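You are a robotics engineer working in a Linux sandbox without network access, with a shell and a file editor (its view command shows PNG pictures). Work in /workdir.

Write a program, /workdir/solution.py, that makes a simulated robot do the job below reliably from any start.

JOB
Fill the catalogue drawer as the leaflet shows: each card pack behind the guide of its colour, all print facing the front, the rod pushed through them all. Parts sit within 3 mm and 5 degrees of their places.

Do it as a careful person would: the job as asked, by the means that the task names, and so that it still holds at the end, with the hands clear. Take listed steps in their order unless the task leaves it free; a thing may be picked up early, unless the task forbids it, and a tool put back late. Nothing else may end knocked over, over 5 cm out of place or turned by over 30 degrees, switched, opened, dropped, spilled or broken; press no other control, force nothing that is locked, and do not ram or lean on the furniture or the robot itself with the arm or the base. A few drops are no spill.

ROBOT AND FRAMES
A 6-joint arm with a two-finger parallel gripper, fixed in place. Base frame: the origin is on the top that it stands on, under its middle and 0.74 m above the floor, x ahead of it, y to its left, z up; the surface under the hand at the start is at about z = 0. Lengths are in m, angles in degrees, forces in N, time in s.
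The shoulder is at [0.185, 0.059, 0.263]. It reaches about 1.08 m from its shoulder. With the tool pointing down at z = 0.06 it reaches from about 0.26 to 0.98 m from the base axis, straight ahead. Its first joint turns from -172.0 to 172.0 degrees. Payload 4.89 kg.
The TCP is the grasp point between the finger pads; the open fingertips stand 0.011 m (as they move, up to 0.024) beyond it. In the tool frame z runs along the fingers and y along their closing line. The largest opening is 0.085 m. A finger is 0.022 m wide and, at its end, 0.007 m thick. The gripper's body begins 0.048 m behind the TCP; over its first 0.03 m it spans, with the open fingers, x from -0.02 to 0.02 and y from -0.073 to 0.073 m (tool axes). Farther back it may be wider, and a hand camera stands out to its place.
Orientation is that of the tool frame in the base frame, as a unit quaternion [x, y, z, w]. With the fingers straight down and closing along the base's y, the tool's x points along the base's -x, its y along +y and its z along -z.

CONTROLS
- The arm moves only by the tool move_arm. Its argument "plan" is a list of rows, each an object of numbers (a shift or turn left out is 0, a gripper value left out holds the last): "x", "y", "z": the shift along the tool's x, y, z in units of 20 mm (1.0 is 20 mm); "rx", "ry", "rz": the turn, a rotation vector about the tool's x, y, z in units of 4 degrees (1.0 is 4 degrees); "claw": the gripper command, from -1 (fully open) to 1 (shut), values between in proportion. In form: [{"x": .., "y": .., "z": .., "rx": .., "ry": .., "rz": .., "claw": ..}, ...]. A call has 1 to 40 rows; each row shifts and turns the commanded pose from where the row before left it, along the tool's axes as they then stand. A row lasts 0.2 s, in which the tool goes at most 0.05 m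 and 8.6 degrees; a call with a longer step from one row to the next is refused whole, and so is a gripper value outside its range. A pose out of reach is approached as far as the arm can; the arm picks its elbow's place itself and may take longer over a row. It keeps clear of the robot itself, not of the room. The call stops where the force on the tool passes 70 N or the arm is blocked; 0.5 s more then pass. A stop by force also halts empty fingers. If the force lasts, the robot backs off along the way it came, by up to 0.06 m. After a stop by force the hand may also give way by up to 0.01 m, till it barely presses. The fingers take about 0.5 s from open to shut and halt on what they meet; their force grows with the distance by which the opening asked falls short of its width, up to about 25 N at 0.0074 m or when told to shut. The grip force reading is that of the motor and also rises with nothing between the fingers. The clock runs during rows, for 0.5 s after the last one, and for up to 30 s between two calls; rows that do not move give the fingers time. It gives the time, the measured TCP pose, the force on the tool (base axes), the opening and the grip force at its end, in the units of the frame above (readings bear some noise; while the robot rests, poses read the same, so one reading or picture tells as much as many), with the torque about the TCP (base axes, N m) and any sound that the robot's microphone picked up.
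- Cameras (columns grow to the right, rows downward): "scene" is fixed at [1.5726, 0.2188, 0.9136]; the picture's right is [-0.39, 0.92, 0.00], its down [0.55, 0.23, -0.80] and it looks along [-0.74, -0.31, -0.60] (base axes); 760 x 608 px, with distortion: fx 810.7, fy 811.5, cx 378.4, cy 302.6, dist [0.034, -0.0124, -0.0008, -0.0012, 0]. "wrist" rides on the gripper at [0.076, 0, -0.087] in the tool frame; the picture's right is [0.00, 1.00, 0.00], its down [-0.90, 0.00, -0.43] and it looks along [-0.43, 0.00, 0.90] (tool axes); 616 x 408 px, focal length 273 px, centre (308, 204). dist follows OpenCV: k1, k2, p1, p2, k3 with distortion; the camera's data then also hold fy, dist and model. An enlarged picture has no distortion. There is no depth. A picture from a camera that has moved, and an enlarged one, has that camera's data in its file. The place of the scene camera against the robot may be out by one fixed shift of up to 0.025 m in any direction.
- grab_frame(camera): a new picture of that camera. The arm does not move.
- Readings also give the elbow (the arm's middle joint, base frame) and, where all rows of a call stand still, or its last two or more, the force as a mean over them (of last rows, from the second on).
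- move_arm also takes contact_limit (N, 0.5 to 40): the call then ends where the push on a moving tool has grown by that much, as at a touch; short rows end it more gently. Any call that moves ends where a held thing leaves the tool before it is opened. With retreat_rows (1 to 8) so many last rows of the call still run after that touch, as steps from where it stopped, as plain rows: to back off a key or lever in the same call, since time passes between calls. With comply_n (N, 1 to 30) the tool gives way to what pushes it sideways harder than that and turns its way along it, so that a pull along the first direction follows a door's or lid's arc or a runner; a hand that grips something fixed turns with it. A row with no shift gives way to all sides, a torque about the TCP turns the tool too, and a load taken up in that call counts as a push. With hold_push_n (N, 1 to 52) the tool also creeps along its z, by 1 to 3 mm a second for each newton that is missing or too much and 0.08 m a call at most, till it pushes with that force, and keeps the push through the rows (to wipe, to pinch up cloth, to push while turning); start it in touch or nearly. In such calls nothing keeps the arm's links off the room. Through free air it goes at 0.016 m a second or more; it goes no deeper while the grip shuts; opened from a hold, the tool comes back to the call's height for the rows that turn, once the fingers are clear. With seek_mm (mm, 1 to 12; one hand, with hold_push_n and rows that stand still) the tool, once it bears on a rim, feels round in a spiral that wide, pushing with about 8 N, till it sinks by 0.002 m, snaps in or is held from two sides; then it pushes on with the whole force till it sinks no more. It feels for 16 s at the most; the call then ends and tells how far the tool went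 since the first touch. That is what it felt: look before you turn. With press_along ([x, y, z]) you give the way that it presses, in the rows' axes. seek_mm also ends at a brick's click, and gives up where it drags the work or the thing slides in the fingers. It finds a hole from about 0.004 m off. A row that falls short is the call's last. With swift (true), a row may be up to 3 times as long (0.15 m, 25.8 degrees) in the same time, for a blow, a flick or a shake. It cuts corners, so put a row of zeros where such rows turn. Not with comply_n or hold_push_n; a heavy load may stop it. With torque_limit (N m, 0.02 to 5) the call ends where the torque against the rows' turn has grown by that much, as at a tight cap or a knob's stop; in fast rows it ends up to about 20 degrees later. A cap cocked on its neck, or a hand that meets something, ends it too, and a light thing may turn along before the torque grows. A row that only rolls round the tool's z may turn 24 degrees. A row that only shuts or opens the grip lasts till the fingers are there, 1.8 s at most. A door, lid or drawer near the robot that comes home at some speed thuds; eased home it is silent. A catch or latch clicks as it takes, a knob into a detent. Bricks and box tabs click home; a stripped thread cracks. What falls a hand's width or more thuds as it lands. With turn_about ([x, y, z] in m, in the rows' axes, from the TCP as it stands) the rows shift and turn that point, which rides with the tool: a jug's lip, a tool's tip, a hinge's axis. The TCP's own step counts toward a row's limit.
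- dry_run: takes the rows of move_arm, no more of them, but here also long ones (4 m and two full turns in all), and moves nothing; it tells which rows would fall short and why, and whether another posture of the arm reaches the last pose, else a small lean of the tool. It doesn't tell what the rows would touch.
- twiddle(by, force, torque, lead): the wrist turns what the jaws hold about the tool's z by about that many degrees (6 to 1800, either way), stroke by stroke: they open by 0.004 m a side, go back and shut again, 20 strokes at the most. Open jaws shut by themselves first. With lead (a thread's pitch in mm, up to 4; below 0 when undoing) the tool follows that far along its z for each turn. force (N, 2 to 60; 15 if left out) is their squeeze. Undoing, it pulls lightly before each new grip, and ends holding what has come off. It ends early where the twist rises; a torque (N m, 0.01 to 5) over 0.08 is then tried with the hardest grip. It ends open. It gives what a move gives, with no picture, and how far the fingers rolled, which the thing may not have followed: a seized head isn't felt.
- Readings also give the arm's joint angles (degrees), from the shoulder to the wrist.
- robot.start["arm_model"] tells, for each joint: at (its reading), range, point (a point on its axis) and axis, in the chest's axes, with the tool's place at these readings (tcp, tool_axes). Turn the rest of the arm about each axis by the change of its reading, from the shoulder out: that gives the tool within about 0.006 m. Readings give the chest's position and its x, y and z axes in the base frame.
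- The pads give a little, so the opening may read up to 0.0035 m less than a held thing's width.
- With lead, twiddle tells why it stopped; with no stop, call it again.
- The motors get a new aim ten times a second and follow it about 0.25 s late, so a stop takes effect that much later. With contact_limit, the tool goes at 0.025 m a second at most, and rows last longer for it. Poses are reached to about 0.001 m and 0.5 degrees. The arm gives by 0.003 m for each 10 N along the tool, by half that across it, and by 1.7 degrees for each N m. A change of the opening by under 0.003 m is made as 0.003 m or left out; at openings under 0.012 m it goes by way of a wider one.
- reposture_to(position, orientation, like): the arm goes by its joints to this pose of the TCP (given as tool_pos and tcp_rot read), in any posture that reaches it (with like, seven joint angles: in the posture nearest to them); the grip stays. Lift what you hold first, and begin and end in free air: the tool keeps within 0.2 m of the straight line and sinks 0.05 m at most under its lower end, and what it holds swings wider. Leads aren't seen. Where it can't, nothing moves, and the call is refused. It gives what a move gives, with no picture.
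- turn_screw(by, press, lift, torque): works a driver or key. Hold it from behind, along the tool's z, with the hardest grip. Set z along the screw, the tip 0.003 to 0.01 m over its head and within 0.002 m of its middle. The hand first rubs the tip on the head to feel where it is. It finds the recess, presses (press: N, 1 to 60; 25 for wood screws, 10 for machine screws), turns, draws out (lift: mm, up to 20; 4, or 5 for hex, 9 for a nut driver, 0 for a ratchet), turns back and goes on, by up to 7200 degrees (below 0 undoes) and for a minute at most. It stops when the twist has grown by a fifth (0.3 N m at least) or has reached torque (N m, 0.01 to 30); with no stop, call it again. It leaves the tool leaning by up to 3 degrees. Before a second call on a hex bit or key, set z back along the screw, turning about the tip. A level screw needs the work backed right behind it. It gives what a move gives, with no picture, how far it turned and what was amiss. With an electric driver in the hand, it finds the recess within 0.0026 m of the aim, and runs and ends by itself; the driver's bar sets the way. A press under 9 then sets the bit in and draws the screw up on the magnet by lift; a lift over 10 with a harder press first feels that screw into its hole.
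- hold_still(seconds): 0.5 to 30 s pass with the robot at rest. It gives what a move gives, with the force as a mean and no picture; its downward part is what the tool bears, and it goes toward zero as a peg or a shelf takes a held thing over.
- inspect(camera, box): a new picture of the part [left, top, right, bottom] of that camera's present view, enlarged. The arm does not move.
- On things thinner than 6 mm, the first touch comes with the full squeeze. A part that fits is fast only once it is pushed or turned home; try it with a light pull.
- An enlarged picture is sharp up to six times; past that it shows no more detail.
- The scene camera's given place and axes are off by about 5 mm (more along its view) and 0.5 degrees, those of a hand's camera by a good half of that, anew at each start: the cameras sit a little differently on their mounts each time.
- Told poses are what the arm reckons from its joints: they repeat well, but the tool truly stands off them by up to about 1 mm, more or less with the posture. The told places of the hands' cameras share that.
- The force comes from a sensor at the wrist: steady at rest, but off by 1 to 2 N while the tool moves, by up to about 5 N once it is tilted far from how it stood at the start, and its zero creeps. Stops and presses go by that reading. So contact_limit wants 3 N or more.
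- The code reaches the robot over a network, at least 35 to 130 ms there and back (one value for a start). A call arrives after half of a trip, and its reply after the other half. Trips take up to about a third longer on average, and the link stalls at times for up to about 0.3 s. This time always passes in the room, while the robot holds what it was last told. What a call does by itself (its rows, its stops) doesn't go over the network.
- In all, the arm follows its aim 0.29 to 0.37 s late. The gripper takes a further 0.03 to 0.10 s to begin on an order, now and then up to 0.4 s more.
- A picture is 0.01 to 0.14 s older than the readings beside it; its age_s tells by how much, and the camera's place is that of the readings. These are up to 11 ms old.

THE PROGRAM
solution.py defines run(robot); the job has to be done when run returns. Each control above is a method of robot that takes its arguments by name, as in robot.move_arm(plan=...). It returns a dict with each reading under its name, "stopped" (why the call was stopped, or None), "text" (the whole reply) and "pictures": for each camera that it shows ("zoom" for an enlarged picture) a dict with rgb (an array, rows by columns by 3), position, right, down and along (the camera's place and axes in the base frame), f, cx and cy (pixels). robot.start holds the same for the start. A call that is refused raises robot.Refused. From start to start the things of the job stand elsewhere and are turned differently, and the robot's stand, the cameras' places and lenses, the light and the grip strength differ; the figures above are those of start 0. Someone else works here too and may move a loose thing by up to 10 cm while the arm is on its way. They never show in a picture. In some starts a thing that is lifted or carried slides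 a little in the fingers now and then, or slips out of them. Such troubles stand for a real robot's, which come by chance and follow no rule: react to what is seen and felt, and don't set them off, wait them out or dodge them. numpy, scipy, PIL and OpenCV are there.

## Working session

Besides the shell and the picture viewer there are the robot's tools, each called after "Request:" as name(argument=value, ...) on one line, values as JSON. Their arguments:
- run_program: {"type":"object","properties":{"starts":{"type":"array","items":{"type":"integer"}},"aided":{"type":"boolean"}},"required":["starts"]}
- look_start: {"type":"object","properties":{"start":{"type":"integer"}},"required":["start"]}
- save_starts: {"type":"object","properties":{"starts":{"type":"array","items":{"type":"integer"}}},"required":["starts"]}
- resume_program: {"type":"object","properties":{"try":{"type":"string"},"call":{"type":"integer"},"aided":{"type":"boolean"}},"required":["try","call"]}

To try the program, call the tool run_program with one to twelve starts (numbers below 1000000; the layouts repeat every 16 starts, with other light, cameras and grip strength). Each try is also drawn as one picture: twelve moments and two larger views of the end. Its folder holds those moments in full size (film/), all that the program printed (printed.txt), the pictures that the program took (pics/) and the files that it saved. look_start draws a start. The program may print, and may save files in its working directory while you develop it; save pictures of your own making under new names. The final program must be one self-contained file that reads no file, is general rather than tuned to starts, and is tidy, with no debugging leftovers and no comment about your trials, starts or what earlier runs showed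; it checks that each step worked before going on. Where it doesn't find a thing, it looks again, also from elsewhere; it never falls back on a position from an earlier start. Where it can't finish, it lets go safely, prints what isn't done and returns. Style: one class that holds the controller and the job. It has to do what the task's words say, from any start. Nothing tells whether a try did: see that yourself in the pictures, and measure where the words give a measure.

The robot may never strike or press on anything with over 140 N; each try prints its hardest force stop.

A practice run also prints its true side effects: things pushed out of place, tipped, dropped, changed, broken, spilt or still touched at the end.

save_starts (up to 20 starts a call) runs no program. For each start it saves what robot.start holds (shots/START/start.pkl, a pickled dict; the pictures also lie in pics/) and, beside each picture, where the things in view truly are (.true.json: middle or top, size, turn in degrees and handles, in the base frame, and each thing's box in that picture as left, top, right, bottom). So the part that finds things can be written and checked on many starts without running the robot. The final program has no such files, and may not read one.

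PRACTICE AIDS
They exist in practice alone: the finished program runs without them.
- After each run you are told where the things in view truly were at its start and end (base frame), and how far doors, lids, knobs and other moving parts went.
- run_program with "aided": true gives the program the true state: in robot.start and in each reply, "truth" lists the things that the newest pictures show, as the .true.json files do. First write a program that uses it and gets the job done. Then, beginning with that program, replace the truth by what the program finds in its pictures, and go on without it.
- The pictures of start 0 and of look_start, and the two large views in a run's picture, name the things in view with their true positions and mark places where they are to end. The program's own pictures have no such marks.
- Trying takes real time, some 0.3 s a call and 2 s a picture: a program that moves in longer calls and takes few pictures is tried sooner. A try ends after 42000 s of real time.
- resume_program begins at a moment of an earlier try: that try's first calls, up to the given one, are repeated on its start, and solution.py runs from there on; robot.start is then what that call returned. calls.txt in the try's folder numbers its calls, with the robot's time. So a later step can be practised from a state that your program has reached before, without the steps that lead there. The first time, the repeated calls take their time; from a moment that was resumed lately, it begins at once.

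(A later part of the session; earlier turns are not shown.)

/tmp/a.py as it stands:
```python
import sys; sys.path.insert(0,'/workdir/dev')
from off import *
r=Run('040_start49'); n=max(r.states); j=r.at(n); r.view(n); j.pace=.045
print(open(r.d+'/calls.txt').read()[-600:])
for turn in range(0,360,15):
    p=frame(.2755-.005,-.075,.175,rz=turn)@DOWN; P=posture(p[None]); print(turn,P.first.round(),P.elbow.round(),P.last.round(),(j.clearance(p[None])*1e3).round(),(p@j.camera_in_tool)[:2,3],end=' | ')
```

```bash
cd /workdir && cat dev/mk.sh && wc -l src/*.py && cat src/a.py
```

```text
#!/bin/sh
# mk.sh [experiment file]: dev build of solution.py
cd /workdir; cat src/[a-z].py > src/main.py; cat src/main.py dev/debug.py $1 > solution.py; python3 -m py_compile solution.py
   786 src/a.py
   256 src/b.py
   229 src/c.py
   134 src/d.py
   275 src/e.py
  1680 src/main.py
  3360 total
"""Fill the catalogue drawer as its leaflet shows and push the rod through.

Things are found by their colour and outline, then measured by fitting the edges of a model to
enlarged pictures. Poses are 4x4 matrices in the base frame; lengths are in m, angles in degrees.
A thing's frame has x along its length and z up. Print faces -y; the drawer's front and the
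rod's knob are at +x.
"""
import itertools
from types import SimpleNamespace

import cv2
import numpy as np
from numpy.linalg import inv, norm
from scipy.ndimage import distance_transform_edt
from scipy.optimize import linear_sum_assignment
from scipy.spatial.transform import Rotation

# ---------------------------------------------------------------------------------- geometry


def frames(steps):
    """Poses from rows of (x, y, z, rx, ry, rz): a shift and a rotation vector."""
    steps = np.asarray(steps, float)
    poses = np.tile(np.eye(4), (len(steps), 1, 1))
    poses[:, :3, :3] = Rotation.from_rotvec(np.radians(steps[:, 3:])).as_matrix()
    poses[:, :3, 3] = steps[:, :3]
    return poses


def frame(x=0, y=0, z=0, rx=0, ry=0, rz=0):
    return frames([(x, y, z, rx, ry, rz)])[0]


def between(first, second):
    """The (x, y, z, rx, ry, rz) that leads from one pose to another, in the first one's axes."""
    step = inv(first) @ second
    return np.r_[step[:3, 3], np.degrees(Rotation.from_matrix(step[:3, :3]).as_rotvec())]


def apply(pose, points):
    return np.asarray(points, float) @ pose[:3, :3].T + pose[:3, 3]


def apply_all(poses, points):
    return np.asarray(points, float) @ poses[:, :3, :3].transpose(0, 2, 1) + poses[:, None, :3, 3]


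def raised(pose, height):
    return frame(z=height) @ pose


def heading(pose):
    return np.degrees(np.arctan2(pose[1, 0], pose[0, 0]))


def level(pose):
    """The pose of a thing that stands on the table, without the errors in height and tilt."""
    return frame(*pose[:2, 3], rz=heading(pose))


def unrolled(pose):
    """The pose of a round thing, rolled about its length so that y is level."""
    return frame(*pose[:3, 3], rz=heading(pose)) @ frame(ry=-np.degrees(np.arcsin(pose[2, 0])))


def unit(vectors):
    return vectors / np.maximum(norm(vectors, axis=-1, keepdims=True), 1e-12)


def boxes_mm(*extents):
    """Boxes as (lower corner, upper corner), from (x0, x1, y0, y1, z0, z1) in mm."""
    return np.sort(np.array(extents, float).reshape(-1, 3, 2)).transpose(0, 2, 1) / 1000


def corners(box):
    return np.array(list(itertools.product(*box.T)))


def box_distance(points, boxes):
    """Signed distance from each point to the nearest box."""
    out = np.maximum(boxes[:, 0] - points[..., None, :], points[..., None, :] - boxes[:, 1])
    return (norm(np.maximum(out, 0), axis=-1) + np.minimum(out.max(-1), 0)).min(-1)


def behind(points, eye, boxes):
    """Which points the boxes hide from the eye."""
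    ray = (eye - points)[:, None]
    ray = np.where(abs(ray) < 1e-9, 1e-9, ray)
    first = (boxes[:, 0] + 2e-5 - points[:, None]) / ray
    second = (boxes[:, 1] - 2e-5 - points[:, None]) / ray
    enter, leave = np.minimum(first, second).max(2), np.maximum(first, second).min(2)
    return ((leave > enter) & (leave > 1e-4) & (enter < 1)).any(1)


# ------------------------------------------------------------------------------------ shapes


def solid(boxes, spacing):
    """A union of boxes, with short pieces of its creases as (x, y, z, radius) at both ends."""
    starts, axes = [], []
    for (low, high), axis, i, j in itertools.product(boxes, range(3), (0, 1), (0, 1)):
        count = max(1, round((high - low)[axis] / spacing))
        for share in (np.arange(count) + 0.5) / count:
            starts.append(low + (high - low) * np.roll([share, i, j], axis))
            axes.append(axis)
    starts, axes, eye = np.array(starts), np.array(axes), np.eye(3)
    filled = sum(box_distance(starts + 5e-5 * (i * eye[axes - 1] + j * eye[axes - 2]), boxes) < 0
                 for i in (-1, 1) for j in (-1, 1))
    crease = filled % 2 == 1
    starts = np.c_[starts, np.zeros(len(starts))][crease]
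    return SimpleNamespace(boxes=boxes, starts=starts, ends=starts + 1e-3 * np.eye(4)[axes[crease]],
                           bounds=np.array([boxes[:, 0].min(0), boxes[:, 1].max(0)]))


def turned(boxes, sections, rims):
    """A round shape, from sections (x0, r0, x1, r1, pieces) and rims (x, r) in mm."""
    starts, ends = [], []
    for (x, radius), angle in itertools.product(rims, range(0, 360, 20)):
        starts.append(frame(rx=angle) @ [x, radius, 0, 0] / 1000)
        ends.append(frame(rx=angle) @ [x, radius, 1, 0] / 1000)
    for (x0, r0, x1, r1, count), side in itertools.product(sections, (-1, 1)):
        first, last = np.array([[x0, 0, 0, side * r0], [x1, 0, 0, side * r1]]) / 1000
        for share in (np.arange(count) + 0.5) / count:
            starts.append(first + share * (last - first))
            ends.append(starts[-1] + 1e-3 * unit(last - first))
    return SimpleNamespace(boxes=boxes, starts=np.array(starts), ends=np.array(ends),
                           bounds=np.array([boxes[:, 0].min(0), boxes[:, 1].max(0)]))


def patch(length, width, place, gap=0.009):
    """Points on a flat rectangle and on a ring round it, to be matched with a colour."""
    along = np.linspace(-1, 1, 7) * max(0.45 * length, length / 2 - gap)
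    across = np.linspace(-1, 1, 3 + int(width / 0.1)) * max(0.35 * width, width / 2 - gap)
    ring = [(x, side * (width / 2 + gap), 0) for x in along for side in (-1, 1)]
    ring += [(side * (length / 2 + gap), y, 0) for y in across for side in (-1, 1)]
    return SimpleNamespace(inside=apply(place, [(x, y, 0) for x in along for y in across]),
                           ring=apply(place, ring), middle=place[:3, 3],
                           cell=np.clip(width / 5, 0.004, 0.025))


# The leaflet's steps fill the drawer from its back to its front in this order.
ORDER = ("orange", "white", "blue", "yellow", "pink", "green")
TAB = dict(orange=0.0425, white=0.0, blue=-0.0425, yellow=0.0425, pink=0.0, green=-0.0425)
PITCH = 0.033
GROOVES = -0.0765 + PITCH * np.arange(6)
FLOOR, RIM, FRONT_TOP, FRONT_FACE, HOLE_HEIGHT = 0.0065, 0.0523, 0.088, 0.1102, 0.0187
HOLE_PLAY = 0.0015
PACK_HEIGHT, BOARD_HEIGHT, TAB_HEIGHT = 0.075, 0.076, 0.096
ROD_TIP, ROD_COLLAR, ROD_KNOB, KNOB_WIDTH = -0.126, 0.1002, 0.124, 0.016
ROD_READY, ROD_HOME = -0.015, ROD_COLLAR - ROD_TIP
ROD_IN_CRADLE = np.array([frame(x=-0.02, z=0.0225), frame(x=0.02, z=0.0225, rz=180)])
SLOTS = [frame(x, y, 0.005) for x in (-0.08, 0.08) for y in (-0.03, 0, 0.03)]
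PIVOT = frame(x=-0.12)
PAGE = frame(z=0.135, rx=60)

SEATS = {"rod": frame(x=FRONT_FACE - ROD_COLLAR, z=HOLE_HEIGHT - HOLE_PLAY)}
SEATS.update({f"{c} pack": frame(x - PITCH / 2, 0, FLOOR, rz=90) for c, x in zip(ORDER, GROOVES)})
SEATS.update({f"{c} guide": frame(x, 0, FLOOR, rz=90) for c, x in zip(ORDER, GROOVES)})


def drawer_boxes():
    breaks = np.r_[-108, (1000 * GROOVES[:, None] + [-2.1, 2.1]).ravel(), 94.4].reshape(-1, 2)
    ribs = [(x0, x1, 64 * side, 68 * side, 6, 52.3) for x0, x1 in breaks for side in (-1, 1)]
    return boxes_mm((-118, -108, -73, 73, 0, 52.3), (94.4, 110.2, -77, 77, 0, 88),
                    (-108, 94.4, -68, 68, 0, 6), (-108, 94.4, 68, 73, 0, 52.3),
                    (-108, 94.4, -73, -68, 0, 52.3), (110.2, 118, -20, 20, 40, 48), *ribs)


SHAPES = {
    "drawer": solid(drawer_boxes(), 0.005),
    "stand": solid(boxes_mm((-156, 156, -45, 45, 0, 22)), 0.005),
    "cradle": solid(boxes_mm((-85, 85, -18, 18, 0, 8),
                             *[(64 * i, 76 * i, 3 * j, 12 * j, 8, 26)
                               for i in (-1, 1) for j in (-1, 1)]), 0.004),
    "rod": turned(boxes_mm((-118, 118, -1.7, 1.7, -1.7, 1.7), (100, 110, -3.5, 3.5, -3.5, 3.5),
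                           (109, 126, -5.5, 5.5, -5.5, 5.5)),
                  [(-126, 0.4, -118.5, 2.5, 6), (-118, 2.5, 99, 2.5, 55), (101, 5, 107, 5, 3),
                   (111, 8, 123, 8, 5)], [(100, 5), (109.7, 8), (125.7, 7)]),
}
SHAPES.update({f"{c} pack": solid(boxes_mm((-62.5, 62.5, -12, 12, 0, 75)), 0.003) for c in ORDER})
SHAPES.update({f"{c} guide": solid(boxes_mm((-67, 67, -1.5, 1.5, 0, 76),
                                            (1e3 * x - 21, 1e3 * x + 21, -1.5, 1.5, 76, 96)), 0.003)
               for c, x in TAB.items()})
LEAFLET_BOXES = boxes_mm((-210, 210, -152, 152, -100, 0))
# The table's frame lies under the leaflet, which stands with its back to the wall.
WALL_BOXES = boxes_mm((-1500, 1500, 100, 900, -100, 1500))
TABLE_EDGE, OVERHANG = -0.71, 0.025
SHAPES["table"] = solid(boxes_mm((-900, 900, 1000 * TABLE_EDGE, 900, -30, 0)), 0.01)
PACKS, GUIDES = [f"{c} pack" for c in ORDER], [f"{c} guide" for c in ORDER]
PARTS = [name for step in zip(PACKS, GUIDES) for name in step]
THICKNESS = {"rod": 0.005, **dict.fromkeys(PACKS, 0.024), **dict.fromkeys(GUIDES, 0.003)}
CARRY_HEIGHT = 0.12
ABOUT = frame(rz=180)

# How far a pose may be off, as (x, y, z, rx, ry, rz) in the thing's own axes.
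ON_TABLE = np.array([0.005, 0.005, 0.0003, 0.1, 0.1, 3])
IN_SLOT = np.array([0.002, 0.0015, 0.0005, 1, 0.3, 0.7])
IN_FINGERS = np.array([0.003, 0.0005, 0.003, 0.5, 3, 0.5])
IN_SEAT = np.array([0.001, 0.0015, 0.002, 1, 1, 1])
IN_HOLE = np.array([0.004, 0.001, 0.0005, 0, 0.3, 0.7])
FALLEN = np.array([0.005, 0.005, 0.007, 6, 3, 3])
ALONG_WALL = np.array([0, 0.008, 0, 0, 0, 1.5])
GOOD_MATCH = 0.6
FAINT = 0.13

PATCHES = {
    "drawer": patch(0.228, 0.148, frame(x=-0.004, z=RIM), 0.014),
    "stand": patch(0.312, 0.09, frame(z=0.022), 0.012),
    "cradle": patch(0.17, 0.036, frame(z=0.008)),
    "leaflet": patch(0.42, 0.3, PAGE, 0.012),
    "pack": patch(0.125, 0.024, frame(z=PACK_HEIGHT)),
}


def half_turns(name, pose):
    """The four poses in which a part's body fills the same room."""
    middle = frame(*SHAPES[name].boxes[0].mean(0))
    return pose @ middle @ frames(np.c_[np.zeros((4, 3)), 180 * np.eye(4, 3, -1)]) @ inv(middle)


def hems(name):
    """Points a little inside and a little outside the outlines of a part."""
    if name == "rod":
        axis = frames([(x, 0, 0, 20000 * x, 0, 0) for x in np.linspace(ROD_TIP, ROD_KNOB, 50)])
        return axis[:, :3, 3], axis[:, :3, 3] + 0.016 * axis[:, :3, 1]
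    shape = SHAPES[name]
    low, high = shape.bounds + [[-0.013], [0.013]]
    points = np.random.default_rng(0).uniform(low, high, (330, 3))
    points[:, 1] = 0.8 * shape.bounds[1, 1] * np.sign(points[:, 1])
    distance = box_distance(points, shape.boxes * [1, 100, 1])
    return points[(-0.016 < distance) & (distance < -0.003)], points[abs(distance - 0.0085) < 0.004]


# Colours, with the table taken as grey of brightness 1: hue, hue tolerance, least and most
# saturation, and the brightnesses that are too dark and bright enough.
COLOURS = {
    "orange pack": (27, 12, 0.35, 1.1, 1.3, 1.6), "orange guide": (17, 8, 0.62, 1.1, 0.35, 0.45),
    "white pack": (0, 360, -1, 0.14, 1.15, 1.9), "white guide": (0, 360, -1, 0.16, 1.1, 1.4),
    "blue pack": (216, 20, 0.19, 1.1, 0.8, 1), "blue guide": (220, 20, 0.45, 1.1, 0.35, 0.45),
    "yellow pack": (53, 11, 0.3, 1.1, 1, 1.2), "yellow guide": (47, 9, 0.6, 1.1, 0.45, 0.55),
    "pink pack": (335, 29, 0.1, 1.1, 1.2, 1.6), "pink guide": (340, 18, 0.42, 1.1, 0.45, 0.55),
    "green pack": (128, 35, 0.15, 1.1, 0.8, 1), "green guide": (138, 30, 0.33, 1.1, 0.25, 0.35),
    "drawer": (0, 360, 0.2, 1.1, 0.18, 0.22), "stand": (0, 360, 0.25, 1.1, 0.18, 0.22),
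    "cradle": (36, 16, 0.25, 1.1, 0.45, 0.55), "leaflet": (0, 360, -1, 0.11, 1.25, 2),
    "rod": (48, 9, 0.26, 0.7, 0.6, 0.8),
}

# ------------------------------------------------------------------------------------- robot

FINGERTIP, FINGER_ROOM = 0.0238, 0.009
SURVEY_HEIGHT = 0.33
SURVEY_STOPS = ((-0.27, -0.1, 200), (0.22, -0.1, 260), (0.22, 0.14, 100), (-0.2, 0.1, 110))
DOWN = frame(rx=180)
SHOULDER = np.array([0.06, 0, 0.263])
UPPER_ARM, FOREARM, WRIST_SIDE, WRIST_AHEAD, WRIST_TO_TCP = 0.425, 0.392, 0.1333, 0.0997, 0.242
ROBOT_BOXES = boxes_mm((-150, 155, -215, 150, 55, 100), (-130, 140, -110, 110, 0, 200),
                       (-120, -60, -198, -138, 100, 900))
# Spheres (x, y, z, radius) round the gripper's body, its camera and the last link.
HAND_SPHERES = np.array([(0, 0, -80, 35), (0, 42, -62, 22), (0, -42, -62, 22), (-35, 0, -72, 26),
                         (78, 0, -98, 24), (0, 0, -125, 45), (0, 0, -180, 45),
                         (0, 0, -242, 52)]) / 1000
# Spheres along a finger, as (distance from its tip, radius).
FINGER_SPHERES = np.array([(3.6, 3.6), (14.8, 7), (31.8, 7), (51.8, 13), (70, 16)]) / 1000


def fingertip(opening):
    """How far the fingertips stand beyond the TCP; they swing on links."""
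    return np.sqrt(0.05715 ** 2 - (opening / 2 - 0.0062) ** 2) - 0.0331


def hand_boxes(opening):
    """What the gripper hides from a camera, in the tool frame."""
    half, tip = 500 * opening, 1000 * fingertip(opening)
    fingers = [box for side in (-1, 1) for box in (
        (-12.5, 12.5, side * (half + 0.1), side * (half + 16), tip - 50, tip + 1),
        (-21, 21, side * min(half - 2, 22), side * (half + 50), -75, tip - 40))]
    return boxes_mm((-40, 30, -42, 42, -300, -68), (-55, -20, -25, 25, -110, -48), *fingers)


def pinch(x, z, tilt=0, turn=0):
    """The tool's pose, in a thing's frame, with the fingertips on both its faces at (x, z)."""
    return frame(x, 0, z, ry=tilt) @ frame(rz=turn) @ DOWN @ frame(z=-FINGERTIP)


def spare_grasps(name):
    """Ways to hold a fallen pack or guide, by its faces or by its long edges, each with a cost."""
    shape, options = SHAPES[name], []
    (_, face, height), half = shape.boxes[0, 1], np.ptp(shape.bounds, axis=0) / 2
    for x, turn in itertools.product(np.linspace(-0.056, 0.056, 17), (0, 180)):
        for side, tilt in itertools.product(range(4), (-30, -15, 0, 15, 30)):
            edge = frame(z=half[2], ry=90 * side) @ frame(z=half[0 if side % 2 else 2])
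            if box_distance(apply(edge, [(x - 0.01, 0, -0.005), (x + 0.01, 0, -0.005)]),
                            shape.boxes).max() < 0:
                options.append((0.5 + 4 * abs(x), edge @ pinch(x, -0.013, tilt, turn)))
        if box_distance(np.array([x, 0, height + 0.016]), shape.boxes) > 0.014:
            depths = (0.018, 0.01) if name in PACKS else (0.007, 0.0036, 0.0028, 0.002)
            for side, depth, tilt in itertools.product((-90, 90), depths, (0, -20, 20)):
                grasp = frame(z=height / 2, rx=side) @ pinch(x, face - depth, tilt, turn)
                options.append((4 * abs(x) + 0.1 * depths.index(depth) + abs(tilt) / 50,
                                grasp @ frame(z=FINGERTIP - fingertip(height))))
< truncated lines 312-533 >
...or a, b in zip(poses, poses[1:])])
                apart = line - self.tool
                off = norm(apart[:, :3, 3], axis=1) + norm(apart, axis=(1, 2)) / 20
                self.aim = line[off.argmin()] if off.min() < 0.0025 else self.tool
                return False
            # The commanded pose isn't told: let its estimate drift toward the readings.
            if norm(self.force) < 5:
                self.aim = self.aim @ frame(*0.1 * miss)
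        return True

    def move(self, goal, pace=0.045, **options):
        return self.follow(sweep(self.aim, goal, pace), **options)

    def feel(self, legs, limit=4):
        """Go through (pose, pace) legs, ending at a touch; tell whether nothing was touched."""
        starts = [self.aim] + [pose for pose, _ in legs]
        path = np.concatenate([sweep(a, b, pace) for a, (b, pace) in zip(starts, legs)])
        return self.follow(path, contact_limit=limit)

    def grip(self, opening):
        self.read(self.robot.move_arm(plan=[{"claw": float(np.clip(1 - opening / 0.0425, -1, 1))}]))

    def obstacles(self, ignore=()):
        found = [(np.eye(4), ROBOT_BOXES)]
        if self.leaflet is not None:
            found += [(self.leaflet @ PAGE, LEAFLET_BOXES), (self.table, WALL_BOXES)]
            found += [(self.table, SHAPES["table"].boxes)] * ("table" not in ignore)
        return found + [(pose, SHAPES[name].boxes[:6]) for name, pose in self.poses.items()
                        if name != self.held and name not in ignore]

    def room(self, points, ignore=()):
        """Distance from each point to the nearest known thing."""
        return np.min([box_distance(apply(inv(pose), points), boxes)
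                       for pose, boxes in self.obstacles(ignore)], axis=0)

    def clearance(self, poses, ignore=(), opening=None, bare=False):
        """For each tool pose, the room left round the wrist, the hand and what it holds."""
        opening = self.opening if opening is None else opening
        fingers = [(x, side * (opening / 2 + r), fingertip(opening) - back, r)
                   for side in (-1, 1) for x in (-0.007, 0.007) for back, r in FINGER_SPHERES]
        spheres = np.r_[HAND_SPHERES, fingers]
        if self.held and not bare:
            outline = SHAPES[self.held].starts
            outline = outline[::len(outline) // 45]
            spheres = np.r_[spheres, np.c_[apply(self.in_hand, outline[:, :3]), abs(outline[:, 3])]]
        centres = np.concatenate([apply_all(poses, spheres[:, :3]), posture(poses).spheres], axis=1)
        return (self.room(centres, ignore) - np.r_[spheres[:, 3], [0.05] * 5]).min(1)

    def route(self, goal):
        """A short path to the goal that keeps clear of what is known."""
        def through(detours):
            stops = [self.aim] + [frame(*shift) @ line[int(share * (len(line) - 1))]
                                  for share, shift in zip((0.15, 0.5, 0.85), detours)] + [goal]
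            return list(zip(stops, stops[1:]))

        def rate(legs):
            poses = np.concatenate([sweep(a, b, 0.015) for a, b in legs])
            gaps, excess = self.clearance(poses), overreach(poses[len(poses) // 10:])
            length = norm(np.diff(poses[:, :3, 3], axis=0), axis=1).sum()
            cost = length + excess + 0.3 * (np.maximum(1 - gaps / 0.02, 0) ** 3).sum()
            return (cost + 1, -1) if excess else (cost, gaps.min())

        line = sweep(self.aim, goal, 0.01)
        best, detours = [(self.aim, goal)], np.zeros((3, 3))
        cost, gap = rate(best)
        wanted = min(0.018, self.clearance(np.array([self.aim, goal])).min() - 0.002)
        for trial in range(400):
            if gap >= wanted and trial % 80 == 0:
                break
            shake = self.random.normal(size=(3, 3)) + self.random.normal(size=3)
            other = detours + shake * self.random.choice([0.008, 0.02, 0.05])
            other[:, 2] = abs(other[:, 2])
            rating = rate(through(other))
            if rating[0] < cost:
                (cost, gap), best, detours = rating, through(other), other
        if gap < min(wanted, 0.001):
            raise RuntimeError("there is no clear way for the arm")
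        pace = self.pace * (0.78 if self.held else 1)
        return np.concatenate([sweep(a, b, pace) for a, b in best])

    def travel(self, goal, exactly=True):
        """Go to the goal; once the arm has met something unforeseen, it goes slowly for good."""
        arrived = self.follow(self.route(goal))
        if self.stopped:
            self.pace = 0.01
            raise RuntimeError("the arm was stopped on its way")
        if exactly and not arrived:
            raise RuntimeError("the arm fell short of its goal")

    def rise(self, height, pace=0.02):
        """Go straight up till the TCP is at that height, drawing in where the reach ends."""
        goal = raised(self.aim, max(height - self.aim[2, 3], 0))
        return self.move(self.within_reach(goal), pace)

    @staticmethod
    def within_reach(pose):
        """The pose, shifted over the table as far as the first joint and the elbow need."""
        x, y, _ = 0.004 * unit((pose[:3, 3] - SHOULDER) * [1, 1, 0])
        for _ in range(100):
            joints = posture(pose[None])
            if not 18 < joints.elbow[0] < 157:
                pose = frame(*np.sign(joints.elbow - 90) * [x, y]) @ pose
            elif joints.first[0] < -105.5:
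                pose = frame(-y, x) @ pose
            else:
                break
        return pose

    # --------------------------------------------------------------------------- perception

    def as_view(self, camera, picture):
        told = np.eye(4)
        axes = np.array([picture["right"], picture["down"], picture["along"]]).T
        told[:3, :3] = Rotation.from_matrix(axes).as_matrix()
        told[:3, 3] = picture["position"]
        rgb = cv2.GaussianBlur(np.asarray(picture["rgb"], np.float32), (0, 0), 0.7)
        return SimpleNamespace(camera=camera, told=told, focal=picture["f"], rgb=rgb,
                               centre=np.array([picture["cx"], picture["cy"]]) - 0.5,
                               size=np.array(rgb.shape[1::-1]), image=16 * np.sqrt(rgb + 10),
                               tool=self.tool, hand=hand_boxes(self.opening))

    def eye(self, view):
        return view.told @ self.mounts[view.camera]

    def wide_view(self):
        return self.as_view("wrist", self.robot.grab_frame(camera="wrist")["pictures"]["wrist"])

    def close_view(self, camera, points, margin=0.015):
        """An enlarged picture that takes in the points."""
        lens = self.lenses[camera]
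        told = lens.told if camera == "scene" else self.tool @ self.camera_in_tool
        local = apply(inv(told @ self.mounts[camera]), points)
        pixels = np.clip(project(lens, local), 0, lens.size)
        extent = np.ptp(pixels, axis=0) + 2 * margin * lens.focal / abs(local[:, 2].mean())
        half = lens.size / 2 * np.clip((extent / lens.size).max(), 1 / 6, 0.98)
        middle = np.clip((pixels.min(0) + pixels.max(0)) / 2, half, lens.size - half)
        box = [int(round(v)) for v in (*middle - half, *middle + half)]
        return self.as_view(camera, self.robot.inspect(camera=camera, box=box)["pictures"]["zoom"])

    def outline(self, name):
        return apply(self.poses[name], corners(SHAPES[name].bounds))

    def with_riders(self, name, pose):
        """The poses of a thing and, if it is the drawer, of the parts that sit in it."""
        riders = self.seated if name == "drawer" else ()
        return {name: pose, **{part: pose @ SEATS[part] for part in riders}}

    def hidden(self, view, points, poses):
        """Which points the robot or the known things cover, with some things at other poses."""
        eye, middle = self.eye(view)[:3, 3], points.sum(0) / max(len(points), 1)
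        covers = [(view.tool, view.hand), (np.eye(4), ROBOT_BOXES)]
        covers += [(pose, SHAPES[name].boxes) for name, pose in {**self.poses, **poses}.items()
                   if name in poses or norm(pose[:2, 3] - middle[:2]) < 0.35]
        return np.any([behind(apply(inv(at), points), apply(inv(at), eye), boxes)
                       for at, boxes in covers], axis=0)

    def visible_edges(self, view, name, pose):
        """Both ends of the pieces of a thing's edges that the view shows, in the thing's frame."""
        shape, to_camera = SHAPES[name], inv(self.eye(view)) @ pose
        aside = unit(np.cross([1, 0, 0], inv(to_camera)[:3, 3]))
        starts, ends = (p[:, :3] + p[:, 3:] * aside for p in (shape.starts, shape.ends))
        local = apply(to_camera, starts)
        slant = norm(np.cross(unit(local), unit(apply(to_camera, ends) - local)), axis=1)
        shown = in_picture(view, project(view, local), 4) & (slant > 0.35)
        if name in GUIDES:
            # On a thin board, inner edges are easily taken for its outline: leave them out.
            shown &= box_distance(apply(inv(to_camera), 1.002 * local), shape.boxes) > 0
        shown[shown] = ~self.hidden(view, apply(pose, starts[shown]), self.with_riders(name, pose))
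        return starts[shown], ends[shown]

    def scan(self, views, edges, pose, span):
        return [scan_edges(view, inv(self.eye(view)) @ pose, starts, ends, span)
                for view, (starts, ends) in zip(views, edges) if len(starts)]

    def hunt(self, scans, free, total):
        """Of many random changes, in units of free, the one that brings most edges near edges."""
        changes = self.random.normal(size=(3000, 12)) * np.linspace(0, 2, 3000)[:, None] ** 0.5
        gaps = [distance_transform_edt(scan.clarity < 0.6, sampling=(1e4, 0.5)) for scan in scans]
        typical = np.mean([norm(scan.slopes * free, axis=1).mean() / scan.scale for scan in scans])
        for tolerance in np.geomspace(0.0008 + 0.25 * typical, 0.0005, 7):
            score = -0.003 * ((total + changes) ** 2).sum(1)
            for scan, gap, share in zip(scans, gaps, importance(scans, free)):
                merit = np.exp(-0.5 * (gap / scan.scale / tolerance) ** 2)
                merit -= 0.5 * merit.mean(1, keepdims=True)
                step = np.rint(2 * (changes @ (scan.slopes * free).T - scan.steps[0])).astype(int)
                score += merit[scan.pieces, np.clip(step, 0, len(scan.steps) - 1)] @ share
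            best = changes[np.argsort(-score)[:50]]
            leaps = np.where(self.random.random((1500, 12)) < 0.1, 2, 0.7 * tolerance / typical)
            changes = np.repeat(best, 30, axis=0) + self.random.normal(size=(1500, 12)) * leaps
        return best[0]

    def measure(self, views, name, guess, spread, play=np.zeros(6), hunts=3):
        """Fit a thing's edges to the views; give its pose and the share of its edges that show.

        spread tells how far each of the pose's six numbers may be off. With play, which tells
        the same of the camera on its mount, that is fitted too.
        """
        free, total = np.r_[spread, play], np.zeros(12)
        free[3] *= name != "rod"
        camera, pose, match = views[0].camera, guess, 0.0
        for span in [None] * hunts + [0.0015] + [0.001] * 4:
            if span != 0.001:
                edges = [self.visible_edges(view, name, pose) for view in views]
            scans = self.scan(views, edges, pose, span or 0.01 + 3.5 * free[[0, 1, 2, 6]].max())
            if not scans:
                return guess, 0.0
            if span is None:
                step = self.hunt(scans, free, total)
            else:
                step, match = settle(scans, free, total)
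            total += step
            pose = pose @ frame(*(free * step)[:6])
            self.mounts[camera] = self.mounts[camera] @ frame(*(free * step)[6:])
        return pose, match

    def table_covered(self, view):
        """For each pixel, whether known things stand in front of the table (0 to 1)."""
        pixels = (np.moveaxis(np.mgrid[:60, :80][::-1], 0, -1) + 0.5) / [80, 60] * view.size
        eye, slants = self.eye(view), (pixels.reshape(-1, 2) - view.centre) / view.focal
        rays = slants @ eye[:3, :2].T + eye[:3, 2]
        points = eye[:3, 3] - rays * eye[2, 3] / np.minimum(rays[:, 2:], -0.2)
        return cv2.resize(self.hidden(view, points, {}).reshape(60, 80).astype(float), view.size)

    def colour_maps(self, views, name, shaded=False):
        """White in the shade is as grey as the table: it counts only where that can't show."""
        return [colour_map(view, self.grey[view.camera], name,
                           0.8 * self.table_covered(view) if shaded else 0) for view in views]

    def colours_at(self, views, maps, points):
        """The colour maps' values at the points: one layer for each view, NaN where unseen."""
        layers = []
        for view, values in zip(views, maps):
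            pixels = project(view, apply(inv(self.eye(view)), points))
            column, row = np.moveaxis(np.clip(pixels + 0.5, 0, view.size - 1).astype(int), -1, 0)
            layers.append(np.where(in_picture(view, pixels, 0), values[row, column], np.nan))
        return np.array(layers)

    def coloured(self, views, maps, points):
        layers = self.colours_at(views, maps, points)
        return np.nansum(layers, axis=0) / (np.isfinite(layers).sum(0) + 0.05)

    def search(self, views, name, face, middle, extent, keep_out=()):
        """Where on the table a face of the thing's colour is, with other colours round it."""
        def rate(places):
            poses = frames(places) @ frame(*-face.middle[:2])
            ring = np.fmin.reduce(self.colours_at(views, maps, apply_all(poses, face.ring)))
            inside = self.coloured(views, maps, apply_all(poses, face.inside))
            outward = (poses[:, :2, 1] * unit(places[:, :2] - self.middle)).sum(1)
            turned_away = (name == "leaflet") & ((outward < 0.7) | ((places[:, 5] + 15) % 90 > 30))
            return inside.mean(1) - np.nan_to_num(ring, nan=0.5).mean(1) - turned_away

        maps = self.colour_maps(views, name)
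        axes = [np.arange(c - e, c + e, face.cell) for c, e in zip(middle, extent)]
        cells = np.array(list(itertools.product(*axes, face.middle[2:])))
        merit = self.coloured(views, maps, cells)
        for pose, boxes in keep_out:
            merit[box_distance(apply(inv(pose), cells), boxes) < 0.005] = 0
        cells = cells[np.argsort(-merit)[:np.clip((merit > 0.45).sum(), 1, 1500)]]
        places = np.array([(x, y, 0, 0, 0, yaw) for x, y, _ in cells for yaw in range(0, 360, 10)])
        scores = np.concatenate([rate(part) for part in np.array_split(places, 12)])
        for size in np.outer([1, 0.6, 0.3], [face.cell, face.cell, 0, 0, 0, 5]):
            places = np.repeat(places[np.argsort(-scores)[:20]], 40, axis=0)
            places += self.random.normal(size=places.shape) * size
            scores = rate(places)
        return frame(*places[scores.argmax()]) @ frame(*-face.middle[:2]), scores.max()
```

```bash
cd /workdir && cat src/b.py
```

```text
    def search_fallen(self, views, name, middle, extent, cell):
        """The poses, at any tilt, in which a part best fills the room that shows its colour."""
        def rate(poses):
            within, around = (
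                tuple(np.clip((apply_all(poses, points - centre) - low) / cell + 0.5, 0,
                              counts - 1).astype(int).T) for points in probes)
            return filled[within].mean(0) - least[around].mean(0)

        low = np.r_[np.subtract(middle, extent), -cell]
        counts = (np.r_[2 * np.array(extent), 0.15] / cell).astype(int)
        cells = low + cell * np.moveaxis(np.indices(counts), 0, -1)
        layers = self.colours_at(views, self.colour_maps(views, name, "white" in name), cells)
        least = np.nan_to_num(np.fmin.reduce(layers), nan=0.5)
        likely = np.nansum(layers, axis=0) > 1.3
        likely[likely] = self.room(cells[likely], [name]) > -0.001
        if not likely.any():
            return []
        for view, layer in zip(views, layers):
            layer[likely] = np.where(self.hidden(view, cells[likely], {}), np.nan, layer[likely])
        filled = likely * (np.nansum(layers, axis=0) / (np.isfinite(layers).sum(0) + 0.2)) ** 2
        filled[:, :, -1] = 0
        probes, centre = hems(name), SHAPES[name].boxes[0].mean(0)
        seeds = self.random.choice(cells.reshape(-1, 3), 12000, p=unit(filled.ravel() + 1e-6) ** 2)
        poses = frames(np.c_[seeds, Rotation.random(12000, self.random).as_rotvec(degrees=True)])
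        # Half of the first guesses point along the line to another coloured place.
        poses[::2, :3, 0] = unit(seeds[1::2] - seeds[::2] + 1e-3 * poses[::2, :3, 0])
        poses[:, :3, 1] = unit(np.cross(poses[:, :3, 2], poses[:, :3, 0]))
        poses[:, :3, 2] = np.cross(poses[:, :3, 0], poses[:, :3, 1])
        poses = poses[np.argsort(-rate(poses))[:150]]
        for size in np.geomspace(1, 0.1, 20):
            steps = self.random.normal(size=(150, 20, 6)) * size * np.repeat([0.01, 14], 3)
            steps[:, 0] = 0
            tried = poses[:, None] @ frames(steps.reshape(-1, 6)).reshape(150, 20, 4, 4)
            scores = rate(tried.reshape(-1, 4, 4)).reshape(150, 20)
            poses = tried[np.arange(150), scores.argmax(1)]
        scores, found = scores.max(1), []
        while scores.max() > 0.15 and len(found) < 5:
            best = poses[scores.argmax()]
            found.append(best @ frame(*-centre))
            apart = abs(inv(best) @ poses) - np.eye(4)
            scores[(norm(apart, axis=(1, 2)) < 0.3) & (norm(apart[:, :, 3], axis=1) < 0.012)] = 0
        return found

    def ink(self, view, name, pose):
        """How dark the print is on the side of a pack or guide that faces -y; NaN if unseen."""
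        if name in PACKS:
            across, heights = np.arange(-0.04, 0.04, 5e-4), np.arange(0.03, 0.068, 5e-4)
        else:
            across = TAB[name.split()[0]] + np.arange(-0.016, 0.016, 3e-4)
            heights = np.arange(0.081, 0.092, 3e-4)
        depth = SHAPES[name].bounds[0, 1]
        points = apply(pose, [(x, depth, z) for z in heights for x in across])
        pixels = project(view, apply(inv(self.eye(view)), points))
        shown = in_picture(view, pixels, 1) & ~self.hidden(view, points, {name: pose})
        if shown.mean() < 0.7 or unit(points[0] - self.eye(view)[:3, 3]) @ pose[:3, 1] < 0.22:
            return np.nan
        face = sample(view.rgb.max(2), pixels.reshape(len(heights), -1, 2))
        paper = cv2.morphologyEx(face, cv2.MORPH_CLOSE, np.ones((1, 13)))
        return np.percentile((1 - face / paper).ravel()[shown], 95)

    # ------------------------------------------------------------------------------- finding

    def look_at(self, points, offset, turns=range(0, 360, 15)):
        """Picture the points with the wrist camera, from about that offset to their middle."""
        def cost(pose):
            camera = pose @ self.camera_in_tool
            shown = in_picture(lens, project(lens, apply(inv(camera), probes)), 10)
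            shown &= ~behind(apply(inv(pose), probes), mount, hand_boxes(self.opening))
            return 4 * norm(camera[:3, 3] - eye) - shown.mean() + 0.004 * len(sweep(self.aim, pose))

        eye, lens, mount = points.mean(0) + offset, self.lenses["wrist"], self.camera_in_tool[:3, 3]
        probes = np.r_[points, (points + points.mean(0)) / 2]
        for x, y in np.outer([0, 0.06, 0.12, 0.2], unit(self.middle - eye[:2])):
            poses = [self.within_reach(frame(*eye + [x, y, z], rz=turn) @ DOWN @ frame(*-mount))
                     for turn in turns for z in (0, 0.06, 0.15)]
            poses = [pose for pose, gap in zip(poses, self.clearance(np.array(poses)))
                     if gap > 0.02 and reachable(pose)]
            if poses:
                self.travel(min(poses, key=cost), exactly=False)
                return self.close_view("wrist", points, 0.025)
        raise RuntimeError("there is no place to look from")

    def survey(self):
        """Wide views of the whole work area, taken from slightly other places each time."""
        self.rise(SURVEY_HEIGHT, 0.045)
        if not self.held:
            self.grip(0.085)
        views = []
        for x, y, turn in SURVEY_STOPS:
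            place = self.middle + [x, y] + self.random.uniform(-0.02, 0.02, 2)
            pose = frame(*place, SURVEY_HEIGHT, rz=turn) @ DOWN
            self.travel(self.within_reach(pose), exactly=False)
            views.append(self.wide_view())
        return views + [self.close_view("scene", np.array([[*self.middle, 0.05]]), 1)]

    def learn_grey(self, views):
        """Take the table's colour as the camera's grey."""
        table = np.r_[self.middle, 0] + self.random.uniform(-1, 1, (3000, 3)) * [0.4, 0.2, 0]
        colours = []
        for view in views:
            pixels = project(view, apply(inv(self.eye(view)), table))
            colours.extend(sample(view.rgb, pixels[in_picture(view, pixels, 0)][None])[0])
        colours = np.array(colours)
        lit = colours[colours.sum(1) > 0.6 * np.median(colours.sum(1))]
        self.grey[views[0].camera] = np.median(lit, axis=0)

    def spot(self, views, names):
        """Place things roughly by their colours in wide views; forget those that don't show."""
        for name in names:
            others = [(self.poses[key], SHAPES[key].bounds[None] * [1, 1, 4])
                      for key in self.poses if key != name]
            if self.leaflet is not None and name != "leaflet":
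                others += [(self.leaflet @ PAGE, LEAFLET_BOXES), (self.table, WALL_BOXES)]
            pose, score = self.search(views, name, PATCHES[name.split()[-1]], self.middle,
                                      (0.6, 0.45), others)
            if name == "leaflet":
                if score < 0.3:
                    raise RuntimeError("the leaflet isn't to be seen")
                self.leaflet = pose
                self.table = frame(*pose[:2, 3], rz=90 * round(heading(pose) / 90))
            elif score > 0.4:
                self.poses[name] = pose
            else:
                self.poses.pop(name, None)

    def calibrate(self, views, guesses, spread, play):
        """Find how a camera sits on its mount, by the drawer's edges."""
        camera, results = views[0].camera, []
        for guess in 2 * guesses:
            self.mounts[camera] = np.eye(4)
            fit = self.measure(views, "drawer", guess, spread, [play] * 3 + [0.4] * 3)
            results.append((*fit, self.mounts[camera]))
        self.poses["drawer"], match, self.mounts[camera] = max(results, key=lambda fit: fit[1])
        if match < GOOD_MATCH:
            raise RuntimeError(f"the {camera} camera doesn't show the drawer clearly")

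    def get_bearings(self):
        """Find the things on the table and calibrate both cameras."""
        overview = self.survey()
        self.learn_grey(overview[:-1])
        self.learn_grey(overview[-1:])
        self.spot(overview[:-1], ["drawer"])
        if "drawer" not in self.poses:
            raise RuntimeError("the drawer isn't to be seen")
        guess = self.poses["drawer"]
        views = [self.look_at(self.outline("drawer"), (x, y, 0.26), range(turn - 20, turn + 21, 10))
                 for x, y, turn in ((0.09, 0.09, 90), (-0.11, 0.09, 175), (-0.11, -0.08, 185),
                                    (0.06, -0.09, 255))]
        self.calibrate(views, [guess, guess @ frame(x=-0.008, rz=180)], ON_TABLE, 0.003)
        view = self.close_view("scene", self.outline("drawer"), 0.05)
        self.calibrate([view], [self.poses["drawer"]], np.zeros(6), 0.016)
        self.frontward = self.poses["drawer"][:3, 0]
        self.spot(overview, ["leaflet", "stand", "cradle", *PACKS])

    def look_from_sides(self, pose, bounds, height, slant=0.45):
        """Views of a box from above both of its long sides, the nearer one first."""
        aside = slant * height * pose[:3, 1] * np.sign(pose[:3, 1] @ (self.aim - pose)[:3, 3])
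        return [self.look_at(apply(pose, corners(bounds)), offset + [0, 0, height])
                for offset in (aside, -aside)]

    def facing(self, views, name, pose):
        """The pose or its half turn, whichever has the print toward -y."""
        front, back = (np.fmax.reduce([self.ink(view, name, side) for view in views])
                       for side in (pose, pose @ ABOUT))
        if np.isnan(front) and np.isnan(back):
            raise RuntimeError(f"neither face of the {name} is to be seen")
        front, back = np.nan_to_num([front, back], nan=FAINT)
        return pose if front > back else pose @ ABOUT

    def refit(self, views, name, spread, *guesses, least=GOOD_MATCH):
        """Measure a thing from each guess, and keep the best pose if it is a good fit."""
        nearby, match = self.measure(views, name, guesses[0], spread, hunts=0)
        fits = [(nearby, 1.04 * match)]
        fits += [self.measure(views, name, guess, spread) for guess in guesses]
        if max(match for _, match in fits) < 0.75:
            fits += [self.measure(views, name, guess, 2 * spread) for guess in guesses]
        pose, match = max(fits, key=lambda fit: fit[1])
        if match > least:
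            self.poses.update(self.with_riders(name, pose))
        return match > least

    def find(self, name):
        """The pose of the drawer, stand or cradle; if it is lost, the table is searched again."""
        if name not in self.poses:
            riders = {"drawer": self.seated, "stand": set(GUIDES) - set(self.seated)}.get(name, ())
            self.poses = {key: pose for key, pose in self.poses.items() if key not in riders}
            self.spot(self.survey(), [name])
        if name not in self.poses:
            raise RuntimeError(f"the {name} isn't to be seen")
        return self.poses[name]

    def locate_drawer(self):
        guess = level(self.find("drawer"))
        if guess[:3, 0] @ self.frontward < 0:
            guess = guess @ frame(x=-0.008) @ ABOUT
        self.poses.update(self.with_riders("drawer", guess))
        views = self.look_from_sides(guess, SHAPES["drawer"].bounds, 0.26)
        guesses = [guess @ frame(x=x) for x in (0, -0.017, -0.034, 0.017)]
        if not self.refit(views, "drawer", 1.5 * ON_TABLE, *guesses):
            self.lose("drawer")
        return views

    def locate_pack(self, name):
        views = self.look_from_sides(self.poses[name], SHAPES[name].bounds, 0.23)
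        if not self.refit(views, name, ON_TABLE, level(self.poses[name])):
            self.lose(name)
        self.poses[name] = self.facing(views, name, self.poses[name])

    def sort_guides(self, views):
        """Tell by colour which slot of the stand each waiting guide is in; give those found."""
        names = [name for name in GUIDES if name not in self.seated]
        slots = level(self.poses["stand"]) @ np.array(SLOTS)
        band = [(x, 0, z) for x in np.linspace(-0.06, 0.06, 13) for z in (0.06, 0.066, 0.072)]
        scores = np.array([self.coloured(views, self.colour_maps(views, name),
                                         apply_all(slots, band)).mean(1) for name in names])
        for row, slot in zip(*linear_sum_assignment(-scores)):
            self.poses[names[row]] = slots[slot]
            if scores[row, slot] < 0.1:
                del self.poses[names[row]]
        return [name for name in names if name in self.poses]

    def locate_guides(self):
        filled = SHAPES["stand"].bounds + [[0, 0, 0], [0, 0, 0.08]]
        views = self.look_from_sides(self.find("stand"), filled, 0.28)
        self.sort_guides(views)
        if not self.refit(views, "stand", 1.5 * ON_TABLE, level(self.poses["stand"])):
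            self.lose("stand")
        for name in self.sort_guides(views):
            if not self.refit(views, name, IN_SLOT, self.poses[name], self.poses[name] @ ABOUT):
                del self.poses[name]

    def locate_guide(self, name):
        """A guide with its tab in the middle shows only by its label which way it faces."""
        pose = self.poses[name]
        if TAB[name.split()[0]] == 0:
            tab = SHAPES[name].boxes[1]
            views = self.look_from_sides(pose, tab, 0.17, 0.7)
            views.append(self.close_view("scene", apply(pose, corners(tab))))
            if not self.refit(views, name, IN_SLOT, pose):
                self.lose(name)
            self.poses[name] = self.facing(views, name, self.poses[name])

    def locate_rod(self):
        """Measure the rod, wherever it is; tell whether it lay in its cradle."""
        if "rod" in self.poses:
            self.last_seen["rod"] = self.poses.pop("rod")
        cradle = level(self.find("cradle"))
        views = self.look_from_sides(cradle, boxes_mm((-150, 150, -20, 20, 0, 30))[0], 0.22)
        if not self.refit(views, "cradle", ON_TABLE, cradle):
            self.lose("cradle")
        in_cradle = self.refit(views, "rod", IN_SLOT, *level(self.poses["cradle"]) @ ROD_IN_CRADLE,
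                               least=0.68)
        if not in_cradle:
            self.locate_fallen("rod")
        return in_cradle
```

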